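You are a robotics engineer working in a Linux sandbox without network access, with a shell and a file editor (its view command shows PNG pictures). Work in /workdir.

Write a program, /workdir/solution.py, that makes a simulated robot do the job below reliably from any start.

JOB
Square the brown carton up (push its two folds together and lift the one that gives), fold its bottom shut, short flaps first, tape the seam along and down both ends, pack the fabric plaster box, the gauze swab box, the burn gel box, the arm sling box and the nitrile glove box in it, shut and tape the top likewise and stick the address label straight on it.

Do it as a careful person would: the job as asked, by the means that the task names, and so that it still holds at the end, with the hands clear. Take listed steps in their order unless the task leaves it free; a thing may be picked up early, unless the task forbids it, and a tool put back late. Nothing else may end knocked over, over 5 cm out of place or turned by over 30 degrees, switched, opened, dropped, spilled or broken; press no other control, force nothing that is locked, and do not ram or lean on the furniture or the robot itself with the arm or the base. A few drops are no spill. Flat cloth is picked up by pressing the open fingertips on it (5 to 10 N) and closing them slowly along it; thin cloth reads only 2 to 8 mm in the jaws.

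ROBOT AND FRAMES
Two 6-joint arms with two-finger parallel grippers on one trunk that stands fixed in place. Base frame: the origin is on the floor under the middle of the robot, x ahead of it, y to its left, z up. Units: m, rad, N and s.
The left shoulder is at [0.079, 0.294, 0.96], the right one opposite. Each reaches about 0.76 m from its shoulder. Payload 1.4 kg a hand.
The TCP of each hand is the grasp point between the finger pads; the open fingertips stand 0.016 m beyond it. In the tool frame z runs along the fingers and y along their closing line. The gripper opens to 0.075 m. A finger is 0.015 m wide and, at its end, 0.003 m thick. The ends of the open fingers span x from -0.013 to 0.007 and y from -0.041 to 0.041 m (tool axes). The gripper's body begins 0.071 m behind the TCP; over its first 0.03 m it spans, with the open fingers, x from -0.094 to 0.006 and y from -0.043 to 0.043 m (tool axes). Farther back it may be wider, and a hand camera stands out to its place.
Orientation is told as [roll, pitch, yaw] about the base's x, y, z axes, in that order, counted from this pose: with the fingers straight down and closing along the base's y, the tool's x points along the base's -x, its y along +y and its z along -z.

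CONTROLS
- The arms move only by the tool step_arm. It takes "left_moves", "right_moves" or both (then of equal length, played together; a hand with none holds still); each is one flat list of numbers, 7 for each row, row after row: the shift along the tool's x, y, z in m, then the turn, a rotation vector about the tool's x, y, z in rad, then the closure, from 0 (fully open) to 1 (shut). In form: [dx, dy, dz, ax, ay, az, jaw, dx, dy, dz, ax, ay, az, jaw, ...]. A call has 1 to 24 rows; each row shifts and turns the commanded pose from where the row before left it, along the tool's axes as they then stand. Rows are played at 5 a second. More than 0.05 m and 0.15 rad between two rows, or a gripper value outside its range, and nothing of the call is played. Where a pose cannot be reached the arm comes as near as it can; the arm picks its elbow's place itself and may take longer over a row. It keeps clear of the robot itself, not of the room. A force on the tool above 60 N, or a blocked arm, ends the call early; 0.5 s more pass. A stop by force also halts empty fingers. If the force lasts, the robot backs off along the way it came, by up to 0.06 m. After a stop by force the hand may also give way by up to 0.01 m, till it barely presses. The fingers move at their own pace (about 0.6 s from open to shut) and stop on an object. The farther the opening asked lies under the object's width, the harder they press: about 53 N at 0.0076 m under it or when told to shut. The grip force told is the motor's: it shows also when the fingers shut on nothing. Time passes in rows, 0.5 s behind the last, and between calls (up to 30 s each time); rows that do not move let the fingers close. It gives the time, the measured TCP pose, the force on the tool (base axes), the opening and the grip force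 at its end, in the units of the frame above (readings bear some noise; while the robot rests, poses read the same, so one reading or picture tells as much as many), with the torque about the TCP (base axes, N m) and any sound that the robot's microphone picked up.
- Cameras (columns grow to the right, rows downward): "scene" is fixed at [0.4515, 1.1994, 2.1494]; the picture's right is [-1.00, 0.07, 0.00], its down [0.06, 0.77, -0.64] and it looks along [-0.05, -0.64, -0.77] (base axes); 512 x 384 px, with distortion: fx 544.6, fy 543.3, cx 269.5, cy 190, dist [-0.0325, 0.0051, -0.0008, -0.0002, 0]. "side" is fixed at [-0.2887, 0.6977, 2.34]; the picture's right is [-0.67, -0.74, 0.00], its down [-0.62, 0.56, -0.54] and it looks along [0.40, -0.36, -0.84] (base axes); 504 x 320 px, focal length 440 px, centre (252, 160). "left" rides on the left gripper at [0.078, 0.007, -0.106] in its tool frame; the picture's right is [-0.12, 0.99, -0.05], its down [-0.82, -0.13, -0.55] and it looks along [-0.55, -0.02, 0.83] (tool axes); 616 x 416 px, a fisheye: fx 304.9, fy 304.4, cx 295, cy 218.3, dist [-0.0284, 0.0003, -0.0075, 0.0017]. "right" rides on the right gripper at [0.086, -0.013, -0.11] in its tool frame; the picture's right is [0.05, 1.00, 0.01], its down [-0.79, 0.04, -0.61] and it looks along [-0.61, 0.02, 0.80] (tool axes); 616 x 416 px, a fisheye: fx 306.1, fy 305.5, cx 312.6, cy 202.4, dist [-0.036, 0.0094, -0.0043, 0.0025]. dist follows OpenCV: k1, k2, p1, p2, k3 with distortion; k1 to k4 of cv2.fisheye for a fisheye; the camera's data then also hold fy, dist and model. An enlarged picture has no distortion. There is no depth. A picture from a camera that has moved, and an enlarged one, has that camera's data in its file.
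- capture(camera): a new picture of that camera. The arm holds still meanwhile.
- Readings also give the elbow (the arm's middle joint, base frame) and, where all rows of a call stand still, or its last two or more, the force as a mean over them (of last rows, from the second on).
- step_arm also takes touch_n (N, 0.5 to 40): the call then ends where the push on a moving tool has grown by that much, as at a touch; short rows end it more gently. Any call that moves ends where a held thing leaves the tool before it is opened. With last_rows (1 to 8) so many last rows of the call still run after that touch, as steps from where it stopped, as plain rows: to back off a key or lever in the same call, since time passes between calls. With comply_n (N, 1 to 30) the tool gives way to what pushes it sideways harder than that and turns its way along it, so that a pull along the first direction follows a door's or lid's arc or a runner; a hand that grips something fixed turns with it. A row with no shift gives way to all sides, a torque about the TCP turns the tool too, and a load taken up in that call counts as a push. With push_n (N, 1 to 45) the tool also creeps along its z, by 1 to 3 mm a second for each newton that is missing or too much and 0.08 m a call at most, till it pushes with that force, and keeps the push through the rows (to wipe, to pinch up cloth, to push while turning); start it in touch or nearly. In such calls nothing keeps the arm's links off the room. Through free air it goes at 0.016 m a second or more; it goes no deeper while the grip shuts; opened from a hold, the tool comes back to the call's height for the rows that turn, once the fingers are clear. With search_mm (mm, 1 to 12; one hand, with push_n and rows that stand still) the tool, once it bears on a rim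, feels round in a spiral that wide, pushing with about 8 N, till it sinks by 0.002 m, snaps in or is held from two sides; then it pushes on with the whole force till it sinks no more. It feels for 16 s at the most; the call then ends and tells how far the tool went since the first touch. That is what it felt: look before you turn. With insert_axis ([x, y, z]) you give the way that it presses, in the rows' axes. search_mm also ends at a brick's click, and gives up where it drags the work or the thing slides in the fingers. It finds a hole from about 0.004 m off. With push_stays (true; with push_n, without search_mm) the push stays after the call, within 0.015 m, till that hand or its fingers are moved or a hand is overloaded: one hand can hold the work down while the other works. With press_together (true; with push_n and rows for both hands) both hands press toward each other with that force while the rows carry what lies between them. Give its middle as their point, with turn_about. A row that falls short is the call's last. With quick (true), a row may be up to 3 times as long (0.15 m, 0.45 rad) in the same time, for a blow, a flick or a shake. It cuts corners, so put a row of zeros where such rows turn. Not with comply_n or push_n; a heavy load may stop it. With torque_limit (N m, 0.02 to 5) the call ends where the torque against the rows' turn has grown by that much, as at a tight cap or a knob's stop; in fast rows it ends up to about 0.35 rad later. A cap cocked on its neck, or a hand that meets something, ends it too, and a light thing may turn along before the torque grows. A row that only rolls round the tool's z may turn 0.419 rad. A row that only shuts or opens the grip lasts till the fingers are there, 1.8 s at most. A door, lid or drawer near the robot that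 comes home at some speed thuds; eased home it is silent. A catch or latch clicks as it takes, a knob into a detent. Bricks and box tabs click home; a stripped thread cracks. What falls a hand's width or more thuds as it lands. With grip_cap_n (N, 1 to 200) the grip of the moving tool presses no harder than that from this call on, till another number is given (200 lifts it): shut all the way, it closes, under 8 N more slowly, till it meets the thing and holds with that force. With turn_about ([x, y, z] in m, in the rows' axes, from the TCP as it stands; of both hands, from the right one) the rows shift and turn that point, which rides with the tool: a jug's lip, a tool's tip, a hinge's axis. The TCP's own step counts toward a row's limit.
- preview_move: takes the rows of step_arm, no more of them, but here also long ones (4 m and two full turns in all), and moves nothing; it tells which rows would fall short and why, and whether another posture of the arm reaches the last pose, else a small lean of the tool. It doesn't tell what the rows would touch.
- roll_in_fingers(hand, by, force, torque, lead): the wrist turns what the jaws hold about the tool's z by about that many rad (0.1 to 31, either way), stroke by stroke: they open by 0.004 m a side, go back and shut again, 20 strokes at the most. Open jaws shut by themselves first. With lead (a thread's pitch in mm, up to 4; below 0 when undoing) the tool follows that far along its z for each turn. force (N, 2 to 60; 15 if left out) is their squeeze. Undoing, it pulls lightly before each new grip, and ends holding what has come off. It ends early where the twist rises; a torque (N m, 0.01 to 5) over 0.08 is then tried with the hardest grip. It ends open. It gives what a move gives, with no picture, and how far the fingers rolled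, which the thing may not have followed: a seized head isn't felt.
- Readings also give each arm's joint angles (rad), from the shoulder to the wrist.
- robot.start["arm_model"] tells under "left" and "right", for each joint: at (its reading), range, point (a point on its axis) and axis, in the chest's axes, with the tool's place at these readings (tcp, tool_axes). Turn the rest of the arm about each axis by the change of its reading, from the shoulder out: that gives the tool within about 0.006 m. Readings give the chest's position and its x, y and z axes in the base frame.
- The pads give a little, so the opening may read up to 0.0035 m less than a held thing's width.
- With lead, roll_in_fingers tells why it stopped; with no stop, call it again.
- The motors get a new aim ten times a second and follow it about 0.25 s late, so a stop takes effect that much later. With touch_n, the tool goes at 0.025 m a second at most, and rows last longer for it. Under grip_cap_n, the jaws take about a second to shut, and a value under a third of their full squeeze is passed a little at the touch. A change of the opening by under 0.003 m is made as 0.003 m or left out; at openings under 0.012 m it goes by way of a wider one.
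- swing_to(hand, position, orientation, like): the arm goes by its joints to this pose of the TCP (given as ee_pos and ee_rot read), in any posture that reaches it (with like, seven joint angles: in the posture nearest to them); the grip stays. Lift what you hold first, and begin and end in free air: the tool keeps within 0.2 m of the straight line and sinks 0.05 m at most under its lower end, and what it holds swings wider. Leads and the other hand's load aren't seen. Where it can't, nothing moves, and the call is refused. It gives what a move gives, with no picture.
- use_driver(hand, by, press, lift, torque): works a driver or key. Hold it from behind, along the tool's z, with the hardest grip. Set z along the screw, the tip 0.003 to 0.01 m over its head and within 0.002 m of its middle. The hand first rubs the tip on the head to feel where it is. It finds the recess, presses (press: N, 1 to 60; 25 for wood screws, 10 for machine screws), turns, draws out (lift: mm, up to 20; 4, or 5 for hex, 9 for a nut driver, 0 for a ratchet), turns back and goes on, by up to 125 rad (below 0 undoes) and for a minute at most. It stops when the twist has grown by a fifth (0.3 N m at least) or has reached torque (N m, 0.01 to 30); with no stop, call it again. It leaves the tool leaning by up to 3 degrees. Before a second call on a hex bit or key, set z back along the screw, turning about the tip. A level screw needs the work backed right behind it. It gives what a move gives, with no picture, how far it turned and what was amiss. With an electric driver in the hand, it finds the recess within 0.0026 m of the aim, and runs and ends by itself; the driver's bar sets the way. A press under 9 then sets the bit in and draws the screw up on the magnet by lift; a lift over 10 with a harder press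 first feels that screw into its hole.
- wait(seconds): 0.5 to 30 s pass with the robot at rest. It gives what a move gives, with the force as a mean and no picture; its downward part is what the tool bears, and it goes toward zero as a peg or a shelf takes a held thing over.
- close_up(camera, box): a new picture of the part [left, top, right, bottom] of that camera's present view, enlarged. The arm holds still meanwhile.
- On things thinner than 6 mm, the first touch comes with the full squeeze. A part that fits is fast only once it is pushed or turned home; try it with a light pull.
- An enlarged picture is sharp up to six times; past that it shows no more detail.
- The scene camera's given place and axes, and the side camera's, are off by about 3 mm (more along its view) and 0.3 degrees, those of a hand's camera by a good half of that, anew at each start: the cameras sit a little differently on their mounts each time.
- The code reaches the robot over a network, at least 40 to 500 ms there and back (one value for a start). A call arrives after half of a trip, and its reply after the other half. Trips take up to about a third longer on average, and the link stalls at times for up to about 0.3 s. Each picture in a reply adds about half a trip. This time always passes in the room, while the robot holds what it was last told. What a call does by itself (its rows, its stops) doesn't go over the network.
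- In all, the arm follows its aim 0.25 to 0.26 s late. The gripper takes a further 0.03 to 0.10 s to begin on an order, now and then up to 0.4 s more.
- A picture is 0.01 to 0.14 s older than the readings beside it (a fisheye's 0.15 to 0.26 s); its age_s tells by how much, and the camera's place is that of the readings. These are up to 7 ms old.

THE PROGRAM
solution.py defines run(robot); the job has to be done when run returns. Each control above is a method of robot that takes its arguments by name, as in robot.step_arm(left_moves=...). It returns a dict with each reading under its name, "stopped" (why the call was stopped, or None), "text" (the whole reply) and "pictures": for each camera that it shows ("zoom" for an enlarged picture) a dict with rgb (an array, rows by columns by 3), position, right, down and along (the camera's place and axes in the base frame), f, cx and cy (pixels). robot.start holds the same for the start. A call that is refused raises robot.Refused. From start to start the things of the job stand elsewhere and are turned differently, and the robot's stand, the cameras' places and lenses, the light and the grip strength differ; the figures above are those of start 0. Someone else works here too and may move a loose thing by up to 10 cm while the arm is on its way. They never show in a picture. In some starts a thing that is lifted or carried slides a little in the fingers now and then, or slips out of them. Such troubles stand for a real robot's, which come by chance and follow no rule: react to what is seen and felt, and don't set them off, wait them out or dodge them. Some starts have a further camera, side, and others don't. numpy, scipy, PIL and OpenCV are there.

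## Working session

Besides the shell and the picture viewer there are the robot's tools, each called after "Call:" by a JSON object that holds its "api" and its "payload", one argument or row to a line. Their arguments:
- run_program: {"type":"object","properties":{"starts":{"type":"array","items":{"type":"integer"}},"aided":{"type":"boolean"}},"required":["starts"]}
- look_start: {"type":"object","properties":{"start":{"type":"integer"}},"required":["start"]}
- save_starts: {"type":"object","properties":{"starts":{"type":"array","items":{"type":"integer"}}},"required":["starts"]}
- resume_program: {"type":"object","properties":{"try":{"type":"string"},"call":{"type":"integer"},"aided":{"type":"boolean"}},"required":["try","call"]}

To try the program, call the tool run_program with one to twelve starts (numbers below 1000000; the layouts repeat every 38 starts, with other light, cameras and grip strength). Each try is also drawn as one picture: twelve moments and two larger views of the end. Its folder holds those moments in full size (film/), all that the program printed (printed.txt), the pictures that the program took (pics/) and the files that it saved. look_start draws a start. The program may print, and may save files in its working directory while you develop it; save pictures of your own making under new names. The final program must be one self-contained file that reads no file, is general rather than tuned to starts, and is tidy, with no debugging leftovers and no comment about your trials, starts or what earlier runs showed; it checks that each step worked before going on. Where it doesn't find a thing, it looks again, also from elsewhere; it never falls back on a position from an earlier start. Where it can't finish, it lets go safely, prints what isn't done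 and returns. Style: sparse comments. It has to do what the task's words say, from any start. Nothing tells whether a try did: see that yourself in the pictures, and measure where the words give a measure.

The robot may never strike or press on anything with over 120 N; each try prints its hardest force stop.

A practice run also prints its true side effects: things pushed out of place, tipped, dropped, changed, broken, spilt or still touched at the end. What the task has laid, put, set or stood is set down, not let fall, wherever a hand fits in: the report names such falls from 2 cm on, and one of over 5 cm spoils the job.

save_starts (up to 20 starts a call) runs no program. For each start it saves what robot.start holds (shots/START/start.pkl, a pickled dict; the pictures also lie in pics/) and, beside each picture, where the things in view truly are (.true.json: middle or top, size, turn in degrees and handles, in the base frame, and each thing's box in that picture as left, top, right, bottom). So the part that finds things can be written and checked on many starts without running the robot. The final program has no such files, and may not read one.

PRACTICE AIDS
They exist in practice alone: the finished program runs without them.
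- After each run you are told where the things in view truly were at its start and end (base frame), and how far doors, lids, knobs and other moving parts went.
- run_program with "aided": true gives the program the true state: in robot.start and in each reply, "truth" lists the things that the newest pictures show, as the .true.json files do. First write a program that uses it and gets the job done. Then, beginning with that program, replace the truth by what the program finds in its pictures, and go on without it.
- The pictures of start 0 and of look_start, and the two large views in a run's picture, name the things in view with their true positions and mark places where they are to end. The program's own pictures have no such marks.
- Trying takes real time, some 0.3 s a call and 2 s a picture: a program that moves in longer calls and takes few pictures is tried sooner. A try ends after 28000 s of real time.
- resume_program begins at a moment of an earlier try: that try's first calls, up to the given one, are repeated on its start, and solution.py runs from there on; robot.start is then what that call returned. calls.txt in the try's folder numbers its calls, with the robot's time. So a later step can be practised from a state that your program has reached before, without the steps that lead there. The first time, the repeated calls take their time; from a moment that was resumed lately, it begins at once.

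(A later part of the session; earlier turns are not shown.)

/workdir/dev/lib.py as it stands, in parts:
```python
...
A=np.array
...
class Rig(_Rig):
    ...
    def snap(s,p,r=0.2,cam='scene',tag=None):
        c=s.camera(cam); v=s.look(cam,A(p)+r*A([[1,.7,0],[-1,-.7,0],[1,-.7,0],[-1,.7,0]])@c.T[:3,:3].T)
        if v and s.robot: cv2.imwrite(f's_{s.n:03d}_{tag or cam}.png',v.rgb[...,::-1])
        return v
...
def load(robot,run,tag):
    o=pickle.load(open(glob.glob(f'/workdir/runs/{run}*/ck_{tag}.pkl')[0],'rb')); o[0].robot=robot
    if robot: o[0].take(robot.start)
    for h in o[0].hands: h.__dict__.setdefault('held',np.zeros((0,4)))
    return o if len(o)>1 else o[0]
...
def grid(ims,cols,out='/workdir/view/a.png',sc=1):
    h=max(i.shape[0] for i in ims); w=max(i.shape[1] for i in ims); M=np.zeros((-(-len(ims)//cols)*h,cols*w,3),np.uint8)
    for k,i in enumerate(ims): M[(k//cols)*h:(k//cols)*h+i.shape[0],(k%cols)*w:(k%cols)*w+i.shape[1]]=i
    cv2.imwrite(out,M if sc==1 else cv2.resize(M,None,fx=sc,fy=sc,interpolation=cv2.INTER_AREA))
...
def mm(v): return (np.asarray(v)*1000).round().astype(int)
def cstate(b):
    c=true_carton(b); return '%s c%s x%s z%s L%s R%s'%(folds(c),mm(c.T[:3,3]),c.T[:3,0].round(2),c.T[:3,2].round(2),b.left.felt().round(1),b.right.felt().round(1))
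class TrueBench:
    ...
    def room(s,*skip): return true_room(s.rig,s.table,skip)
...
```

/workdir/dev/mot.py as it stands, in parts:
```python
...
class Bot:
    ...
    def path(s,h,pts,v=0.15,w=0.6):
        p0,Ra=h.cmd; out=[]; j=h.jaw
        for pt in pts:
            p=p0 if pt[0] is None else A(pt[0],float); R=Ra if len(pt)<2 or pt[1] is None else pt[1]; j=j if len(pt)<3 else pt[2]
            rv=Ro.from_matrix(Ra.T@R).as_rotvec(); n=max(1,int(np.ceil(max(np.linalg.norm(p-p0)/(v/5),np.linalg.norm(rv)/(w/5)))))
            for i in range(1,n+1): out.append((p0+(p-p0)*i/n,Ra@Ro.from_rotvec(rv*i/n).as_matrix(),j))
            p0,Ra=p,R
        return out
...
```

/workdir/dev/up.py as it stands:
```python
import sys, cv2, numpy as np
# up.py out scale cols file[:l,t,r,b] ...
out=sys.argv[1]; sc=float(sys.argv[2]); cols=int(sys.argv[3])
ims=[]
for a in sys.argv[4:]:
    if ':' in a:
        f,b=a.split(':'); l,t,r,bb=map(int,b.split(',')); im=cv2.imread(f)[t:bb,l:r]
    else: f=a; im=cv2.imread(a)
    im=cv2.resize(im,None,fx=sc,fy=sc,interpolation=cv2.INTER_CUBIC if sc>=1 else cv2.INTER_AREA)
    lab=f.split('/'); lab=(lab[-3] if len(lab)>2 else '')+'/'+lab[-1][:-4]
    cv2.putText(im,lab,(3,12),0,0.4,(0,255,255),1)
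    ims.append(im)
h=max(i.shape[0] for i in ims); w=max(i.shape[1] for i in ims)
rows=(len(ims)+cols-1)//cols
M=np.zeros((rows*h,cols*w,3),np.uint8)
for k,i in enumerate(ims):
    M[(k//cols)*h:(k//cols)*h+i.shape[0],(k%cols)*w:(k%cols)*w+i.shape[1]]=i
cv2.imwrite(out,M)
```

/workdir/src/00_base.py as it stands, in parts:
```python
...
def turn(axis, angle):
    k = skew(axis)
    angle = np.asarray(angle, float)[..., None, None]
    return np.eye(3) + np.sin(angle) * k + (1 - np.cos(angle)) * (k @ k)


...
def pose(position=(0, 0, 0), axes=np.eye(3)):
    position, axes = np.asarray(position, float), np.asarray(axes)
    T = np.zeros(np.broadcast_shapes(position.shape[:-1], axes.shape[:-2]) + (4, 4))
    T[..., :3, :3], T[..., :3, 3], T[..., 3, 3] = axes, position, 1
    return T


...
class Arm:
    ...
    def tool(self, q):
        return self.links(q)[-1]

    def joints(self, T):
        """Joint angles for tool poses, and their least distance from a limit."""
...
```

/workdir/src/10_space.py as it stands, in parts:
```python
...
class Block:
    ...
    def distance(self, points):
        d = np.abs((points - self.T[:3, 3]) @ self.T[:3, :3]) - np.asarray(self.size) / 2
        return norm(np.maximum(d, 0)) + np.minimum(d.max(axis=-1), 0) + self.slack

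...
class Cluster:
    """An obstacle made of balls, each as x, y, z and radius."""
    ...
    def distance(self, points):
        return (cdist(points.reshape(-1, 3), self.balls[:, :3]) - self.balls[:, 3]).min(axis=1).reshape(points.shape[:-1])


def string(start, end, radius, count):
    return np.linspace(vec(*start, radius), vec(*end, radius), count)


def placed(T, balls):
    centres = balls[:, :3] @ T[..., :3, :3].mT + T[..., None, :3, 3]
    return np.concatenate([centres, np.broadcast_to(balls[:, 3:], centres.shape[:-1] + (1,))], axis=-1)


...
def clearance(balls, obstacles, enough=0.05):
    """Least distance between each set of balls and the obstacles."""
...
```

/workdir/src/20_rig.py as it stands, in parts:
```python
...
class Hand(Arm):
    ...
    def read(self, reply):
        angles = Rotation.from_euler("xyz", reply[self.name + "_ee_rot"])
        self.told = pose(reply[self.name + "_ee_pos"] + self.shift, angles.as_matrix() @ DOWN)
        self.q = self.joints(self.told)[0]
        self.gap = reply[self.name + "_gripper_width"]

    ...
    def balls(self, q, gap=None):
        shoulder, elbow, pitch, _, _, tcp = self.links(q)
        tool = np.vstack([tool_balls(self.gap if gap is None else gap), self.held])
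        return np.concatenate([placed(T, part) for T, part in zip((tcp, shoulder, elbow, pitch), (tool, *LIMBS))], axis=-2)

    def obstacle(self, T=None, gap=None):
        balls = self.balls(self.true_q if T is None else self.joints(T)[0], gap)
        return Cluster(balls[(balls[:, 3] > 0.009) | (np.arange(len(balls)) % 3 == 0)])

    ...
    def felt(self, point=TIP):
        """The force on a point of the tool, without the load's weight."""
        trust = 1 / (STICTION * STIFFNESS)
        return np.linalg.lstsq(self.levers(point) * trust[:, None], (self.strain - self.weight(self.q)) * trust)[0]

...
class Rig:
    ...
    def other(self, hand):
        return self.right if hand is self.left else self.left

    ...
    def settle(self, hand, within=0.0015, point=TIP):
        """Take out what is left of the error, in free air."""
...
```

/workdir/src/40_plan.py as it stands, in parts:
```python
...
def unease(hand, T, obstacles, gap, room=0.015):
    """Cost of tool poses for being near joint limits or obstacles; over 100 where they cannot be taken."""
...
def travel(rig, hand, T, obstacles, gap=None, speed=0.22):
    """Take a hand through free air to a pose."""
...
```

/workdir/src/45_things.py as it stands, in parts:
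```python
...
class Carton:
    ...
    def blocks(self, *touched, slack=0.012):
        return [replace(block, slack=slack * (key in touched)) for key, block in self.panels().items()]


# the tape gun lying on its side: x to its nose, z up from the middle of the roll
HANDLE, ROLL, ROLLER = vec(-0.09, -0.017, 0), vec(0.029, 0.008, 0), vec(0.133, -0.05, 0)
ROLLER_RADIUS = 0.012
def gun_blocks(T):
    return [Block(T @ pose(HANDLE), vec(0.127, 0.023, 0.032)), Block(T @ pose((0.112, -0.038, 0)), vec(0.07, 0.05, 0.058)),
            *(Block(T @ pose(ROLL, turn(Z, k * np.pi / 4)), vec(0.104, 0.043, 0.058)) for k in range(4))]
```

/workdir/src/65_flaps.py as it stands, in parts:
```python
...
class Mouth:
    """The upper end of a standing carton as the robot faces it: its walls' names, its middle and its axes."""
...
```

View /workdir/view/a.png

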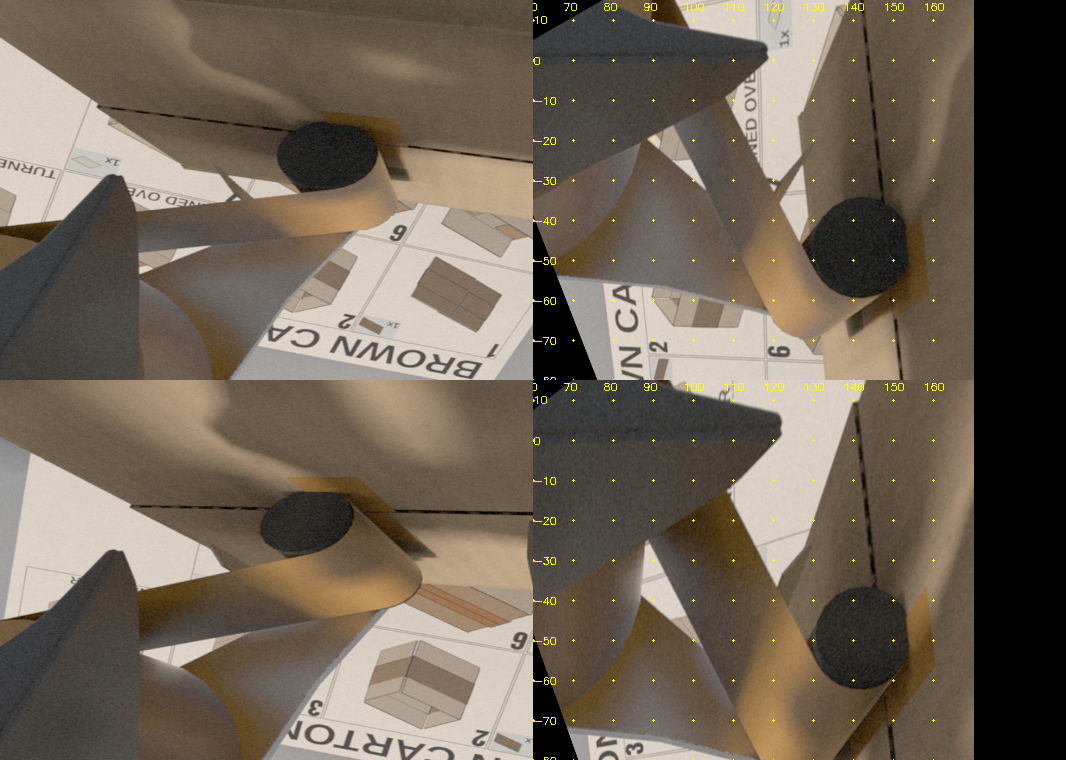

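```bash
cd /workdir && ls runs/059_start30/pics | grep png | tail -32 | tr '\n' ' '; python3 - <<'E'
import cv2,glob
f=sorted(glob.glob('/workdir/runs/059_start30/pics/*zoom.png'))
print([(x[-12:],cv2.imread(x).shape) for x in f[-9:]])
E
```

```text
307_zoom.png 339_zoom.png 340_zoom.png 341_zoom.png 346_zoom.png 347_zoom.png 348_zoom.png 351_zoom.png 352_zoom.png 353_zoom.png 355_zoom.png 356_zoom.png 357_zoom.png 359_zoom.png 360_zoom.png 361_zoom.png 363_zoom.png 364_zoom.png 365_zoom.png 367_zoom.png 368_zoom.png 369_zoom.png 373_zoom.png 374_zoom.png 375_zoom.png 376_zoom.png 377_zoom.png [('365_zoom.png', (320, 504, 3)), ('367_zoom.png', (384, 512, 3)), ('368_zoom.png', (320, 504, 3)), ('369_zoom.png', (320, 504, 3)), ('373_zoom.png', (384, 512, 3)), ('374_zoom.png', (320, 504, 3)), ('375_zoom.png', (320, 504, 3)), ('376_zoom.png', (384, 512, 3)), ('377_zoom.png', (320, 504, 3))]
```

```bash
cd /workdir/runs/059_start30/pics && python3 /workdir/dev/up.py /workdir/view/a.png 2 4 339_zoom.png:110,30,310,200 346_zoom.png:110,30,310,200 351_zoom.png:110,30,310,200 355_zoom.png:110,30,310,200 359_zoom.png:110,30,310,200 363_zoom.png:110,30,310,200 367_zoom.png:110,30,310,200 373_zoom.png:110,30,310,200
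```

```text
(no output)
```

View /workdir/view/a.png

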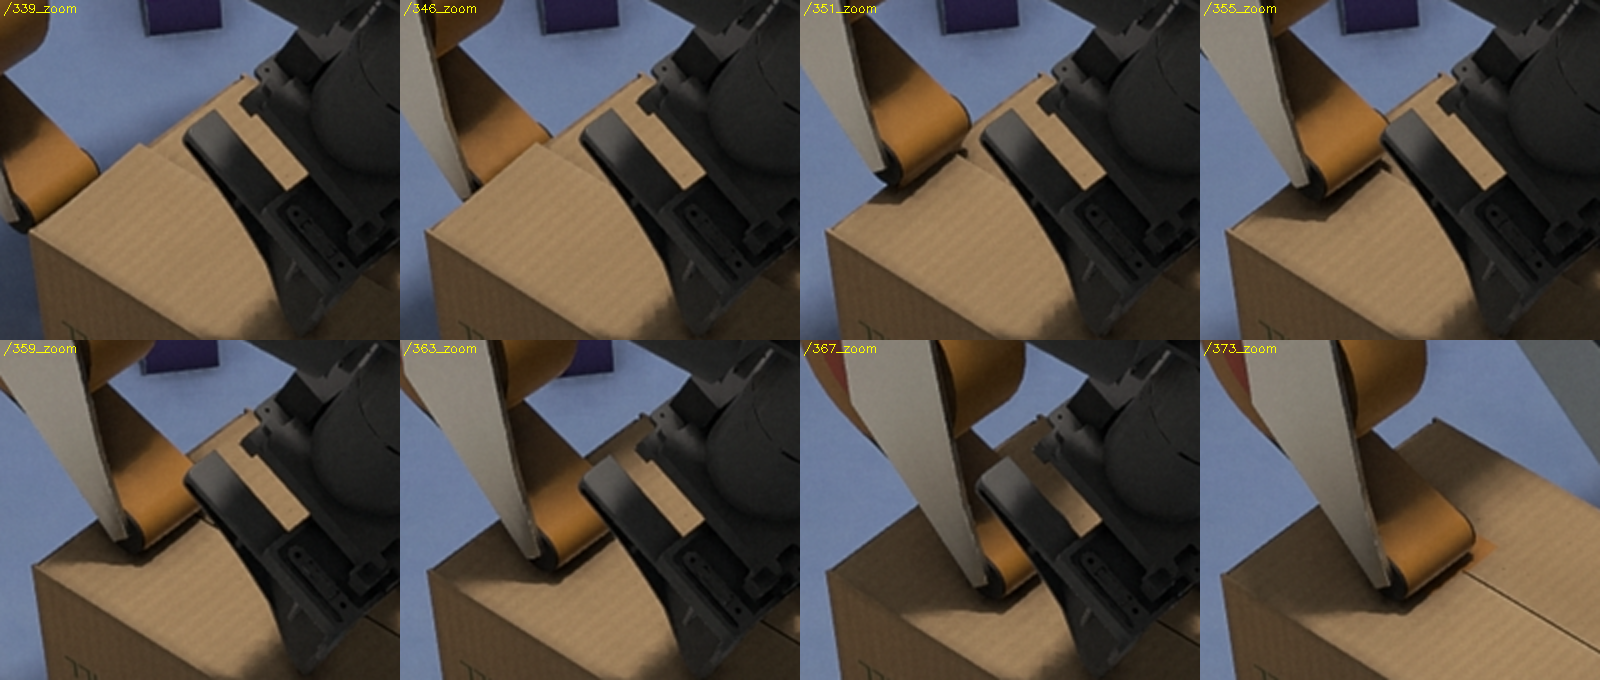

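```bash
cd /workdir && sed -i 's/vec(0.133, -0.05, 0)/vec(0.1415, -0.049, 0)/; s/pose((0.112, -0.038, 0)), vec(0.07, 0.05, 0.058)/pose((0.116, -0.038, 0)), vec(0.076, 0.05, 0.058)/' src/45_things.py && cat >> dev/lib.py <<'E'
def look_from(b,h,eye,p,obs):
    cams=pose(eye,aim(p-eye,Z)@turn(Z,np.arange(24)*np.pi/12)); T=cams@inv(h.mount)
    cost=unease(h,T,obs+TRUNK+[b.other(h).obstacle()],None)
    if cost.min()<100: travel(b,h,T[cost.argmin()],obs); return True
    print('  cannot look from',eye)
def small(v,w=400): return cv2.resize((255*(v.rgb[...,::-1]/255.)**.6).astype(np.uint8),(w,int(w*.72)),interpolation=cv2.INTER_AREA)
E
cat > solution.py <<'E'
import sys; sys.path.insert(0,'/workdir/dev')
from lib import *
def run(robot):
    b,w,G,g,g0=load(robot,'059_start30','half'); c=w.carton; room=w.room('red tape gun'); L,R=b.hands; m=Mouth(c)
    ims=[]
    d=m.along; top=m.middle; P=at(inv(G),ROLLER)
    def gun(s,h,th,push=(0,0),o=-.006):
        th=rad(th); u=-Z*np.cos(th)-d*np.sin(th)
        return Aim(pose(top+s*d+h*Z+o*m.out,aim(-m.out,u))@pose(-ROLLER)@G,None,push[0]*d+push[1]*Z,P)
    def st(tag,pic=False):
        r=at(R.T,P)-top; print(b.n,tag,(R.felt(P)@np.column_stack([d,m.out,Z])).round(1),mm([r@d,r@m.out,r[2]]))
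        if pic: print(cstate(b)); ims.append(small(b.snap(top+.03*d,.16)))
    for s in np.arange(-.03,.101,.01):
        b.go(R,gun(s,.012,np.interp(s,(-.03,.1),(-5,62)),(1,-6)),speed=.03); st('',abs(s-.04)<.001)
    st('end',1)
    b.go(R,gun(.112,.012,66,(1,-3)),speed=.03); st('')
    b.go(R,gun(.124,.008,70,(0,-1)),speed=.03); st('c',1)
    b.go(R,gun(.1255,-.003,70,(-1,-1)),speed=.03); st('')
    for h in (-.012,-.022,-.032,-.042,-.052): b.go(R,gun(.1255,h,70,(-1,-1)),speed=.03); st('',h in(-.022,-.052))
    b.go(R,gun(.1255,-.052,35,(-1,0)),speed=.03); st('cut',1)
    b.go(R,gun(.16,-.052,35),speed=.03); st('off',1)
    b.go(R,gun(.18,.05,35),speed=.03); st('off',1)
    grid(ims,4)
E
dev/dry | grep -v "^[0-9s]"
```

```text
(no output)
```

Call:
{"api": "resume_program", "payload": {
  "try": "059_start30",
  "call": 332,
  "aided": true
}}

```text
start 30: the program ran to its end; ended at 407 s after 49 calls; force stops 0; side effects: rc gun is still touched; picture: runs/062_start30/film.png
truly, at the start (base frame, m): brown carton middle [0.361, -0.005, 0.746], turned -88.0 degrees; fabric plaster box middle [0.604, -0.515, 0.756], turned -148.0 degrees; brown carton inside top [0.317, -0.007, 0.823], turned -88.0 degrees; gauze swab box middle [0.336, 0.217, 0.762], turned -99.0 degrees; burn gel box middle [0.359, 0.325, 0.758], turned -162.0 degrees; arm sling box middle [0.453, 0.254, 0.758], turned -43.0 degrees; nitrile glove box middle [0.254, -0.473, 0.759], turned 69.0 degrees; address label middle [0.66, 0.171, 0.819], turned -98.0 degrees; red tape gun middle [0.393, -0.344, 0.773], turned -47.0 degrees; brown carton right bottom flap middle [0.282, -0.192, 0.748], turned to -0.0 degrees (shut 90.0, open 0.0); brown carton right wall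 middle [0.367, -0.19, 0.748], turned to 2.0 degrees (shut 90.0, open 0.0); brown carton back bottom flap middle [0.277, -0.157, 0.754], turned to 0.0 degrees (shut 90.0, open 0.0); brown carton back wall middle [0.366, -0.155, 0.754], turned to 178.0 degrees (shut 90.0, open 0.0); brown carton back top flap middle [0.455, -0.152, 0.754], turned to 0.0 degrees (shut 90.0, open 0.0)
truly, at the end (base frame, m): brown carton middle [0.457, -0.044, 0.87], turned 110.0 degrees; fabric plaster box middle [0.604, -0.515, 0.756], turned -148.0 degrees; brown carton inside top [0.384, -0.07, 0.915], turned 110.0 degrees; gauze swab box middle [0.334, 0.222, 0.762], turned -98.0 degrees; burn gel box middle [0.359, 0.325, 0.758], turned -162.0 degrees; arm sling box middle [0.453, 0.254, 0.758], turned -43.0 degrees; nitrile glove box middle [0.254, -0.473, 0.759], turned 69.0 degrees; address label middle [0.66, 0.171, 0.819], turned -98.0 degrees; red tape gun middle [0.319, 0.097, 1.173], turned -61.0 degrees; brown carton right bottom flap middle [0.359, 0.0, 0.917], turned to 89.7 degrees (shut 90.0, open 0.0); brown carton right wall middle [0.346, 0.036, 0.87], turned to 89.1 degrees (shut 90.0, open 0.0); brown carton back bottom flap middle [0.347, -0.081, 0.921], turned to 89.6 degrees (shut 90.0, open 0.0); brown carton front bottom flap middle [0.421, -0.057, 0.921], turned to 89.0 degrees (shut 90.0, open 0.0); brown carton back wall middle [0.311, -0.094, 0.87], turned to 90.9 degrees (shut 90.0, open 0.0); brown carton left bottom flap middle [0.409, -0.138, 0.917], turned to 89.7 degrees (shut 90.0, open 0.0); brown carton right top flap middle [0.346, 0.037, 0.785], turned to -0.0 degrees (shut 90.0, open 0.0)
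truly, parts that move: brown carton right bottom flap turns from 90 (shut) to 0 (open) degrees: -0 at the start, -0 to 89.9 on the way, 89.7 at the end; brown carton right wall turns from 90 (shut) to 0 (open) degrees: 2 at the start, 2 to 89.1 on the way, 89.1 at the end; brown carton back bottom flap turns from 90 (shut) to 0 (open) degrees: 0 at the start, 0 to 90.2 on the way, 89.6 at the end; brown carton back wall turns from 90 (shut) to 0 (open) degrees: 178 at the start, 90.9 to 178 on the way, 90.9 at the end; brown carton back top flap turns from 90 (shut) to 0 (open) degrees: 0 at the start, 0 to 2.8 on the way, 0.3 at the end; brown carton left bottom flap turns from 90 (shut) to 0 (open) degrees: 89.9 at the start, 89.7 to 89.9 on the way, 89.7 at the end; brown carton front bottom flap turns from 90 (shut) to 0 (open) degrees: 90 at the start, 89 to 90 on the way, 89 at the end; brown carton front top flap turns from 90 (shut) to 0 (open) degrees: -1.1 at the start, -1.1 to 1.6 on the way, 1.6 at the end
333  [-0.6 -0.8  6.7] [-22  -6  14]
  SOUND 334 heard rip
334  [-0.4  0.6  5.2] [-11  -3  14]
  SOUND 335 heard rip
335  [-0.4  0.4  5.1] [-1 -3 14]
336  [-0.3  0.5  4.9] [11 -3 14]
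  SOUND 337 heard rip
337  [-0.5  0.9  4.6] [21 -2 15]
338  [-0.4 -0.4  6.2] [34 -2 15]
  SOUND 339 heard rip
339  [-0.7  0.2  5.1] [42 -1 15]
  SOUND 340 heard rip
340  [-0.5 -0.4  5.9] [54 -1 15]
sh=89 bb=89 fb=89 lb=89 rb=89 c[385 -69 870] x[-0.34  0.94 -0.  ] z[ 0. -0. -1.] L[-0.  -0.1  0.2] R[-1.2 -2.2  4.6]
344  [-0.5 -0.7  6.5] [61 -2 16]
  SOUND 345 heard rip
345  [-0.5 -0.8  6.2] [73 -2 16]
346  [-0.8 -0.2  6.1] [79 -2 16]
347  [-0.9  0.3  6.5] [86 -2 17]
  SOUND 348 heard rip
348  [-0.5 -0.7  6.7] [97 -4 17]
349  [-1.1 -0.6  5.7] [104  -5  18]
349 end [-1.1 -0.6  5.7] [104  -5  18]
sh=89 bb=89 fb=89 lb=89 rb=89 c[384 -68 871] x[-0.34  0.94 -0.01] z[ 0. -0. -1.] L[-0.  -0.1  0.2] R[-1.3 -4.6  2.4]
353  [-0.4 -0.7 -1.4] [137   2 -13]
354 c [ -2.5   0.4 -11.3] [141   4 -17]
sh=89 bb=89 fb=89 lb=89 rb=89 c[385 -69 870] x[-0.34  0.94 -0.  ] z[ 0. -0. -1.] L[-0.  -0.1  0.2] R[ 2.7  2.  -6.4]
358  [ -2.2   0.7 -11.5] [142   4 -17]
359  [ -2.8   0.6 -11.9] [142   4 -17]
360  [ -3.5   0.6 -12.4] [142   4 -16]
sh=89 bb=89 fb=89 lb=89 rb=89 c[385 -69 870] x[-0.34  0.94 -0.  ] z[ 0. -0. -1.] L[-0.  -0.1  0.2] R[  1.5   1.  -10.7]
364  [ -4.1   0.6 -12.8] [142   4 -16]
365  [ -4.7   0.5 -13.3] [141   3 -15]
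366  [ -5.3   0.5 -13.7] [141   3 -14]
sh=89 bb=89 fb=89 lb=89 rb=89 c[385 -69 870] x[-0.34  0.94 -0.  ] z[ 0. -0. -1.] L[-0.  -0.1  0.2] R[  0.3  -1.2 -15.3]
370 cut [ -0.3  12.2 -19.7] [130   6 -14]
sh=89 bb=89 fb=89 lb=89 rb=89 c[384 -70 870] x[-0.34  0.94  0.  ] z[-0.  0. -1.] L[-0.  -0.1  0.2] R[ 18.6  11.  -11.3]
374 off [  1.4   8.6 -14.5] [180   6  -1]
sh=89 bb=89 fb=89 lb=89 rb=89 c[384 -70 870] x[-0.34  0.94  0.  ] z[ 0.  0. -1.] L[-0.  -0.1  0.3] R[13.6  9.8 -8.1]
  SOUND 378 heard snap
378 off [  1.5  12.7 -14.9] [174   2 103]
sh=89 bb=89 fb=89 lb=89 rb=89 c[384 -70 870] x[-0.34  0.94  0.  ] z[-0.  0. -1.] L[-0.  -0.1  0.3] R[17.9 12.5 -6. ]
```

View /workdir/view/a.png

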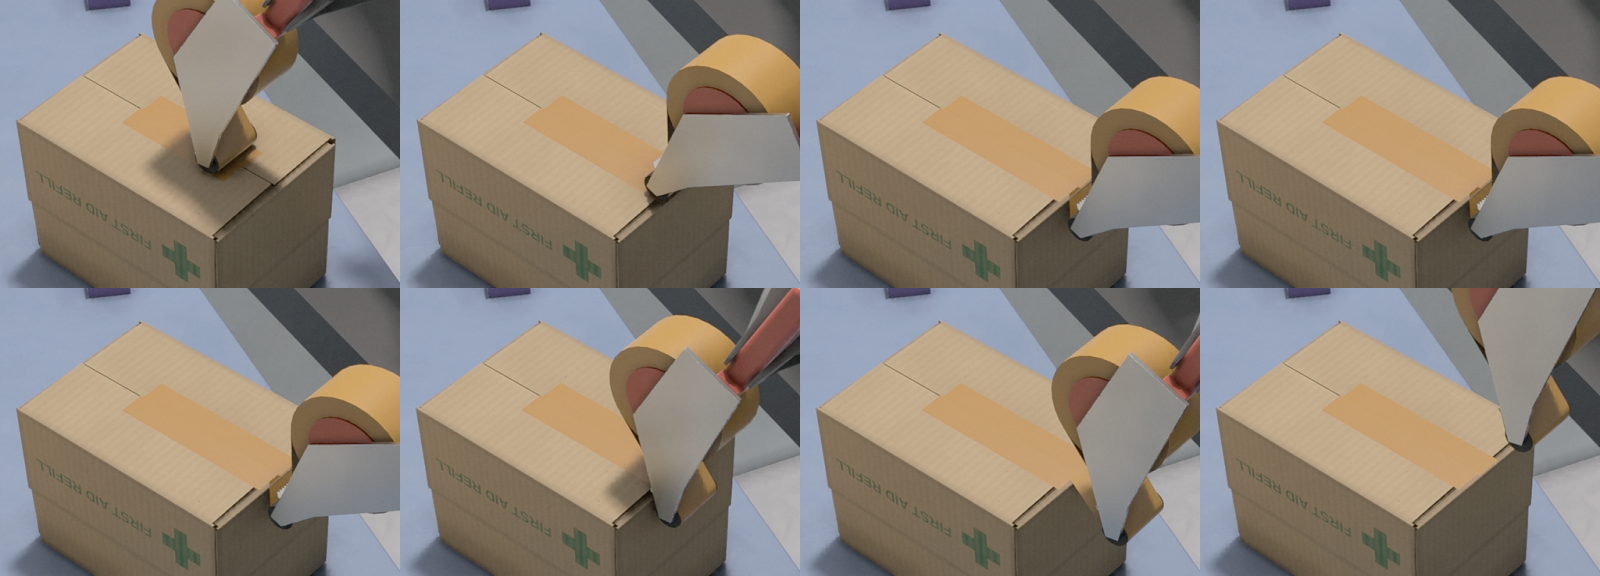

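```bash
cd /workdir
cat > solution.py <<'E'
import sys; sys.path.insert(0,'/workdir/dev')
from lib import *
def run(robot):
    b,w,G,g,g0=load(robot,'059_start30','half'); c=w.carton; room=w.room('red tape gun'); L,R=b.hands; m=Mouth(c)
    print(robot.start['text']); print(robot.start.keys())
    for h in b.hands: h.read(robot.start)
    B=R.balls(R.q)
    for o in TRUNK+[L.obstacle(),Cluster(string((.06,.3,.9),(.06,.3,.97),.05,3))]:
        d=o.distance(B[:,:3])-B[:,3]; print(d.min(),d.argmin(),B[d.argmin()],len(B))
    for dirn in (-Z,-X,Y):
        print(robot.preview_move(right_moves=[*(R.told[:3,:3].T@dirn*.01),0,0,0,1]*6)['text'])
    grid([small(b.snap(at(R.told,(0,0,-.15)),.25,cam),600) for cam in b.fixed],2)
E
```

```text
(no output)
```

Call:
{"api": "resume_program", "payload": {
  "try": "062_start30",
  "call": 354,
  "aided": false
}}

```text
start 30: the program ran to its end; ended at 390 s after 5 calls; force stops 0; side effects: rc gun is still touched; picture: runs/063_start30/film.png
truly, at the start (base frame, m): brown carton middle [0.361, -0.005, 0.746], turned -88.0 degrees; fabric plaster box middle [0.604, -0.515, 0.756], turned -148.0 degrees; brown carton inside top [0.317, -0.007, 0.823], turned -88.0 degrees; gauze swab box middle [0.336, 0.217, 0.762], turned -99.0 degrees; burn gel box middle [0.359, 0.325, 0.758], turned -162.0 degrees; arm sling box middle [0.453, 0.254, 0.758], turned -43.0 degrees; nitrile glove box middle [0.254, -0.473, 0.759], turned 69.0 degrees; address label middle [0.66, 0.171, 0.819], turned -98.0 degrees; red tape gun middle [0.393, -0.344, 0.773], turned -47.0 degrees; brown carton right bottom flap middle [0.282, -0.192, 0.748], turned to -0.0 degrees (shut 90.0, open 0.0); brown carton right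 wall middle [0.367, -0.19, 0.748], turned to 2.0 degrees (shut 90.0, open 0.0); brown carton back bottom flap middle [0.277, -0.157, 0.754], turned to 0.0 degrees (shut 90.0, open 0.0); brown carton back wall middle [0.366, -0.155, 0.754], turned to 178.0 degrees (shut 90.0, open 0.0); brown carton back top flap middle [0.455, -0.152, 0.754], turned to 0.0 degrees (shut 90.0, open 0.0)
truly, at the end (base frame, m): brown carton middle [0.457, -0.043, 0.87], turned 110.0 degrees; fabric plaster box middle [0.604, -0.515, 0.756], turned -148.0 degrees; brown carton inside top [0.384, -0.069, 0.915], turned 110.0 degrees; gauze swab box middle [0.334, 0.222, 0.762], turned -98.0 degrees; burn gel box middle [0.359, 0.325, 0.758], turned -162.0 degrees; arm sling box middle [0.453, 0.254, 0.758], turned -43.0 degrees; nitrile glove box middle [0.254, -0.473, 0.759], turned 69.0 degrees; address label middle [0.66, 0.171, 0.819], turned -98.0 degrees; red tape gun middle [0.303, 0.147, 1.025], turned -68.0 degrees; brown carton right wall middle [0.346, 0.037, 0.87], turned to 89.1 degrees (shut 90.0, open 0.0); brown carton right bottom flap middle [0.359, 0.001, 0.917], turned to 89.7 degrees (shut 90.0, open 0.0); brown carton right top flap middle [0.347, 0.037, 0.785], turned to -0.0 degrees (shut 90.0, open 0.0); brown carton back bottom flap middle [0.347, -0.08, 0.921], turned to 89.6 degrees (shut 90.0, open 0.0); brown carton front bottom flap middle [0.421, -0.056, 0.921], turned to 89.0 degrees (shut 90.0, open 0.0); brown carton back wall middle [0.311, -0.093, 0.87], turned to 90.9 degrees (shut 90.0, open 0.0); brown carton left bottom flap middle [0.409, -0.137, 0.917], turned to 89.7 degrees (shut 90.0, open 0.0)
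truly, parts that move: brown carton right bottom flap turns from 90 (shut) to 0 (open) degrees: -0 at the start, -0 to 89.9 on the way, 89.7 at the end; brown carton right wall turns from 90 (shut) to 0 (open) degrees: 2 at the start, 2 to 89.1 on the way, 89.1 at the end; brown carton back bottom flap turns from 90 (shut) to 0 (open) degrees: 0 at the start, 0 to 90.2 on the way, 89.6 at the end; brown carton back wall turns from 90 (shut) to 0 (open) degrees: 178 at the start, 90.9 to 178 on the way, 90.9 at the end; brown carton back top flap turns from 90 (shut) to 0 (open) degrees: 0 at the start, 0 to 3.5 on the way, 0.3 at the end; brown carton front bottom flap turns from 90 (shut) to 0 (open) degrees: 90 at the start, 89 to 90 on the way, 89 at the end; brown carton front top flap turns from 90 (shut) to 0 (open) degrees: -1.1 at the start, -1.1 to 0.9 on the way, 0.9 at the end; brown carton right top flap turns from 90 (shut) to 0 (open) degrees: -0 at the start, -0 to -0 on the way, -0 at the end
t: 389.3
left_ee_pos: [0.1955, 0.5098, 0.9993]
left_ee_rot: [-0.035, -0.278, 1.033]
left_wrist_force: [1.4, 0.6, 0.7]
left_moment: [0.0, -0.01, -0.07]
left_gripper_width: 0.0751
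left_finger_force: 0.0
left_joint angles: [-1.021, -0.171, 0.0, 1.894, 1.141, 1.539, 0.012]
left_elbow: [0.0472, 0.279, 1.2199]
right_ee_pos: [0.2815, 0.1992, 1.045]
right_ee_rot: [-1.461, -0.59, 1.649]
right_wrist_force: [-0.8, -1.4, -4.2]
right_moment: [0.29, 0.09, -0.04]
right_gripper_width: 0.0218
right_finger_force: 55.0
right_joint angles: [1.464, 0.74, 0.0, 1.246, -0.056, 2.88, -0.628]
right_elbow: [0.0811, -0.1031, 1.155]
right joints allow a turn about the tool's z of: [2.793, 0.0]
chest position: [-0.0001, 0.0001, 0.9601]
chest axes: [[1.0, 0.0, 0.0], [0.0, 1.0, 0.0], [0.0, 0.0, 1.0]]
dict_keys(['stopped', 'text', 't', 'left_ee_pos', 'left_ee_rot', 'left_wrist_force', 'left_moment', 'left_gripper_width', 'left_finger_force', 'left_joint angles', 'left_elbow', 'right_ee_pos', 'right_ee_rot', 'right_wrist_force', 'right_moment', 'right_gripper_width', 'right_finger_force', 'right_joint angles', 'right_elbow', "right joints allow a turn about the tool's z of", 'chest position', 'chest axes', 'pictures', 'arm_model'])
0.07484330466211583 103 [ 0.072 -0.221  1.028  0.048] 115
0.13447162611147906 103 [ 0.072 -0.221  1.028  0.048] 115
-0.002313062599368511 113 [0.121 0.238 1.156 0.036] 115
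0.06853202902243175 89 [0.105 0.21  1.087 0.036] 115
every row is in reach
right hand would fall short: row 1, 2, 3, 4, 5, 6 (row 1: the arm would meet the other arm; short by 0.01 m and 0.0 rad; no clear posture reaches the last pose from here; it does with the tool turned by [0.017, 0.052, 0.262] rad about the base axes)
right hand would fall short: row 1, 2, 3, 4, 5, 6 (row 1: the arm would meet the other arm; short by 0.01 m and 0.0 rad; no clear posture reaches the last pose from here; it does with the tool turned by [0.035, -0.14, 0.209] rad about the base axes)
```

```bash
cd /workdir && cat > dev/t.py <<'E'
import sys; sys.path.insert(0,'/workdir/dev')
from lib import *
b,w,G,g,g0=load(None,'059_start30','half'); L,R=b.hands
def hold(tilt,u=-.052): return pose((u,-.017,-.004),aim(-Z+np.tan(tilt)*X,X))
Lp=Cluster(L.balls(vec(1.3,.75,1.0,1.1,0,0),.075)); print(L.tool(vec(1.3,.75,1.0,1.1,0,0))[:3,3])
GB=np.vstack([string((-.14,-.017,0),(-.04,-.017,0),.017,5),[(*ROLL,.058)],string((.1,-.04,0),(.12,-.04,0),.033,2)])
def score(x,y,yaw,top,tilt):
    G=hold(tilt); R.held=placed(inv(G),GB)
    out=turn(Z,yaw)@X; d=np.cross(Z,out); c=vec(x,y,top); worst=9
    for s,h,ths in ((-.145,-.05,(-4,-12,-20)),(-.12,.01,(-4,-12,-20)),(0,.012,(0,15,30,45)),(.12,.01,(54,62,70)),(.126,-.045,(54,62,70)),(.135,-.045,(36,))):
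        T=A([pose(c+s*d+h*Z,aim(-out,-Z*np.cos(rad(t))-d*np.sin(rad(t))))@pose(-ROLLER)@G for t in ths])
        q,m=R.joints(T); cl=clearance(R.balls(q,.022),TRUNK+[Lp])
        worst=min(worst,np.minimum(m,cl*10).max())
    return worst
for top in (.92,.845):
  print('top',top,'cols y=',np.arange(.2,-.31,-.05).round(2))
  for x in np.arange(.58,.27,-.04):
    print('%.2f'%x,' | '.join(' '.join((lambda s:'%d%s'%(min(9,max(s)*20),'abcde'[np.argmax(s)]) if max(s)>.05 else '..')([score(x,y,rad(yaw),top,t) for t in(-.2,0,.2,.4,.6)]) for y in np.arange(.2,-.31,-.05)) for yaw in(-15,0,15,30,45)))
E
python3 dev/t.py
```

```text
[0.19  0.757 0.928]
top 0.92 cols y= [ 0.2   0.15  0.1   0.05  0.   -0.05 -0.1  -0.15 -0.2  -0.25 -0.3 ]
0.58 .. .. .. .. .. .. .. .. 3a 7a 9b | .. .. .. .. .. .. 3a 8a 9b 9b 9b | .. .. .. .. 2a 9a 9b 9b 9b 9b 9b | .. .. .. 9a 9a 9a 9b 9b 9b 9b 9b | .. 5a 8a 9a 8a 8b 8b 7b 5b 3a 1a
0.54 .. .. .. .. .. .. .. 1a 7a 8b 9b | .. .. .. .. .. .. 7a 9b 9b 9b 9b | .. .. .. .. 5a 8b 9b 9b 9b 9b 9b | .. .. 3a 9a 9a 9b 9b 9b 9b 9c 8c | .. 9a 9a 9a 9b 9b 9b 9b 7b 4b 2b
0.50 .. .. .. .. .. .. .. 6a 7b 9b 9b | .. .. .. .. .. 3a 7a 9b 9b 9b 9b | .. .. .. .. 7a 9b 9b 9b 9b 9b 9c | .. .. 5a 9a 9b 9b 9b 9b 9c 9c 8c | 2a 9a 9a 9b 9b 9b 9c 9c 8c 5c 2c
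0.46 .. .. .. .. .. .. 2a 4b 6b 7b 9b | .. .. .. .. .. 6a 8b 8b 9b 9b 9b | .. .. .. 2a 7a 9b 9b 9b 9b 9b 9c | .. .. 7a 9b 9b 9b 9b 9b 9c 9c 9d | 1a 4a 9a 9b 9b 9b 9c 9c 7c 4c 2c
0.42 .. .. .. .. .. .. 2a 4b 5b 6b 7b | .. .. .. .. .. 4a 6b 7b 8b 9b 9b | .. .. .. 4a 7a 9b 9b 9b 9b 9b 9c | .. .. 5a 8b 9b 9b 9b 9b 9c 9c 9d | .. .. 7a 9b 9b 9b 9c 9c 9d 7d 2c
0.38 .. .. .. .. .. .. 2b 3b 4b 5b 6b | .. .. .. .. 2a 4b 5b 5b 6b 7b 8b | .. .. .. 5a 7b 7b 8b 8b 9b 9b 7c | .. .. .. 5a 9b 9b 9b 9b 8b 8c 6d | .. .. 3a 8c 9c 9c 9c 9c 7d 7d 4d
0.34 .. .. .. .. .. .. 1b 1b 2b 3b 4b | .. .. .. .. 1a 3b 3b 4b 4b 5b 6b | .. .. .. 3a 6b 6b 6b 6b 6b 7b 6b | .. .. .. 2a 6b 6b 6b 6b 6b 5c 5e | .. .. .. 6c 9c 8c 8c 7c 6c 5c 3d
0.30 .. .. .. .. .. .. .. .. 1b 1b 2b | .. .. .. .. .. 1b 2b 2b 2b 3b 4b | .. .. .. .. 1b 4b 4b 4b 4b 4b 4b | .. .. .. 1a 6b 6b 6b 6b 5b 4b 3d | .. .. .. 3d 3d 3d 3e 3d 3d 3d ..
top 0.845 cols y= [ 0.2   0.15  0.1   0.05  0.   -0.05 -0.1  -0.15 -0.2  -0.25 -0.3 ]
0.58 .. .. .. .. .. .. .. .. .. 5b 9b | .. .. .. .. .. .. 1a 7b 9b 9b 9b | .. .. .. .. 3a 7b 9b 9b 9c 9c 9c | .. .. 1a 8a 9b 9b 9c 9c 9c 9c 7c | .. 7a 9a 9b 8b 8c 7c 6c 4c .. ..
0.54 .. .. .. .. .. .. .. .. 4b 8b 8b | .. .. .. .. .. .. 3b 8b 9c 9c 9c | .. .. .. .. 2a 9b 9b 9b 9c 9c 9c | .. .. 4a 9b 9b 9b 9c 9c 9c 9d 7d | 2a 7b 9c 9c 9c 9c 9c 7c 6c 3c 1c
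0.50 .. .. .. .. .. .. .. 2b 5b 6b 8b | .. .. .. .. .. .. 7b 8b 8b 9c 9c | .. .. .. .. 5b 9b 9c 9c 9c 9c 9c | .. .. 4a 7b 9c 9c 9c 9c 9d 9d 9d | .. 4b 9c 9d 9d 9d 9d 9d 8d 5d ..
0.46 .. .. .. .. .. .. .. 2b 4c 5c 6b | .. .. .. .. .. 2b 5b 6b 7b 7c 9c | .. .. .. .. 7b 8b 8b 9c 9c 9c 9c | .. .. 4b 7c 9c 9c 9c 9d 9d 9d 9e | 1b 3b 7c 8c 8c 8c 8c 7c 6d 4d ..
0.42 .. .. .. .. .. .. .. .. 3c 4c 5c | .. .. .. .. .. 3b 4c 4c 5c 6b 7c | .. .. .. .. 5b 6c 6c 7c 8c 8c 8c | .. .. 3b 5c 7c 7c 7c 7c 7c 6c 3d | .. .. 1c 1c 1c 1c 1c 1c 1c 1e 1e
0.38 .. .. .. .. .. .. .. .. 2c 2c 4b | .. .. .. .. .. 1b 2c 3c 4c 5b 6e | .. .. .. 1b 3b 5c 5c 5c 6c 6c 6c | .. .. .. 2b 2b 2b 2b 2b 1b 1e 1e | .. .. .. 1e 1e 1e 1e 1e 1e 1e 1e
0.34 .. .. .. .. .. .. .. .. 1c 1c 3d | .. .. .. .. .. .. 2c 2c 3d 4b 4d | .. .. .. .. 2b 1b 2b 2b 2b 2b 1e | .. .. .. .. .. .. 1e 1e 1e 1e 1e | .. .. .. .. 1e 1e 1e 1e 1e 1e 1e
0.30 .. .. .. .. .. .. .. .. .. .. .. | .. .. .. .. .. .. .. 1c 1c 3b 2b | .. .. .. .. .. .. .. .. .. .. 1e | .. .. .. .. .. .. .. 1e 1e 1e 1e | .. .. .. .. .. .. .. .. .. .. ..
```

```bash
cd /workdir && cat > solution.py <<'E'
import sys; sys.path.insert(0,'/workdir/dev')
from lib import *
def run(robot):
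    b,w,G,g,g0=load(robot,'059_start30','half'); c=w.carton; room=w.room('red tape gun'); L,R=b.hands; m=Mouth(c)
    ims=[]
    d=m.along; top=m.middle+.003*Z; P=at(inv(G),ROLLER)
    def gun(s,h,th,push=(0,0),o=-.006):
        th=rad(th); u=-Z*np.cos(th)-d*np.sin(th)
        return Aim(pose(top+s*d+h*Z+o*m.out,aim(-m.out,u))@pose(-ROLLER)@G,None,push[0]*d+push[1]*Z,P)
    def st(tag,pic=False):
        r=at(R.T,P)-top; print(b.n,tag,(R.felt(P)@np.column_stack([d,m.out,Z])).round(1),(1000*A([r@d,r@m.out,r[2]])).round(1),mm(clearance(R.balls(R.q[None]),[L.obstacle()])))
        if pic: print(cstate(b)); ims.append(small(b.snap(top+.06*d,.16)))
    travel(b,L,L.tool(vec(1.3,.75,1.0,1.1,0,0)),room+c.blocks())
    b.go(R,gun(.02,.012,20,(.5,-5)),speed=.03); st('')
    b.go(R,gun(.02,.025,20),speed=.03); st('')
    b.go(R,gun(.042,.025,20),speed=.03); b.settle(R,.001,P); st('')
    for h in np.arange(.021,-.012,-.003): b.go(R,gun(.042,h,20),speed=.03); st(mm(h))
    b.go(R,gun(.098,.012,56,(.5,-5)),speed=.03); st('end',1)
    b.go(R,gun(.1,.016,56),gun(.132,.016,56),speed=.03); st('')
    b.go(R,gun(.132,-.009,56),speed=.03); b.settle(R,.001,P); st('c',1)
    for s in(.128,.124,.120,.116,.112): b.go(R,gun(s,-.009,56),speed=.03); st(mm(s),s==.112)
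    b.go(R,gun(.108,-.02,56),speed=.03); st('')
    b.go(R,gun(.104,-.03,56),speed=.03); st('')
    b.go(R,gun(.100,-.045,56),speed=.03); st('',1)
    b.go(R,gun(.104,-.045,30),speed=.03); st('cut',1)
    b.go(R,gun(.16,-.03,35),speed=.03); st('off',1)
    grid(ims,3)
E
dev/dry | tail -22 | grep -v sh=
```

```text
349 -3 [-0. -0.  0.] [42.  -6.2 -3.1] [50]
350 -6 [-0.  0. -0.] [42.  -6.2 -6.1] [50]
351 -9 [-0.  0. -0.] [42.  -6.2 -9.1] [50]
353 end [-0.4 -0.   4.2] [107.2  -3.    4.6] [50]
354  [-0.3 -0.2  4.8] [100.5 -17.6  56.3] [50]
357 c [0. 0. 0.] [132.   -6.1  -9.6] [50]
358 128 [0. 0. 0.] [127.8  -6.1  -9.7] [50]
359 124 [0. 0. 0.] [123.9  -6.1  -9.7] [50]
360 120 [0. 0. 0.] [119.9  -6.1  -9.7] [50]
361 116 [0. 0. 0.] [115.9  -6.1  -9.7] [50]
362 112 [0. 0. 0.] [111.9  -6.1  -9.6] [50]
363  [0. 0. 0.] [107.8  -6.2 -20.7] [50]
364  [0. 0. 0.] [103.8  -6.2 -30.7] [50]
365  [0. 0. 0.] [ 99.7  -6.2 -45.7] [50]
366 cut [0.6 1.1 0.2] [116.8  -0.2 -44.9] [50]
367 off [-0.4 -0.6  0. ] [150.9  -9.1 -28.6] [50]
```

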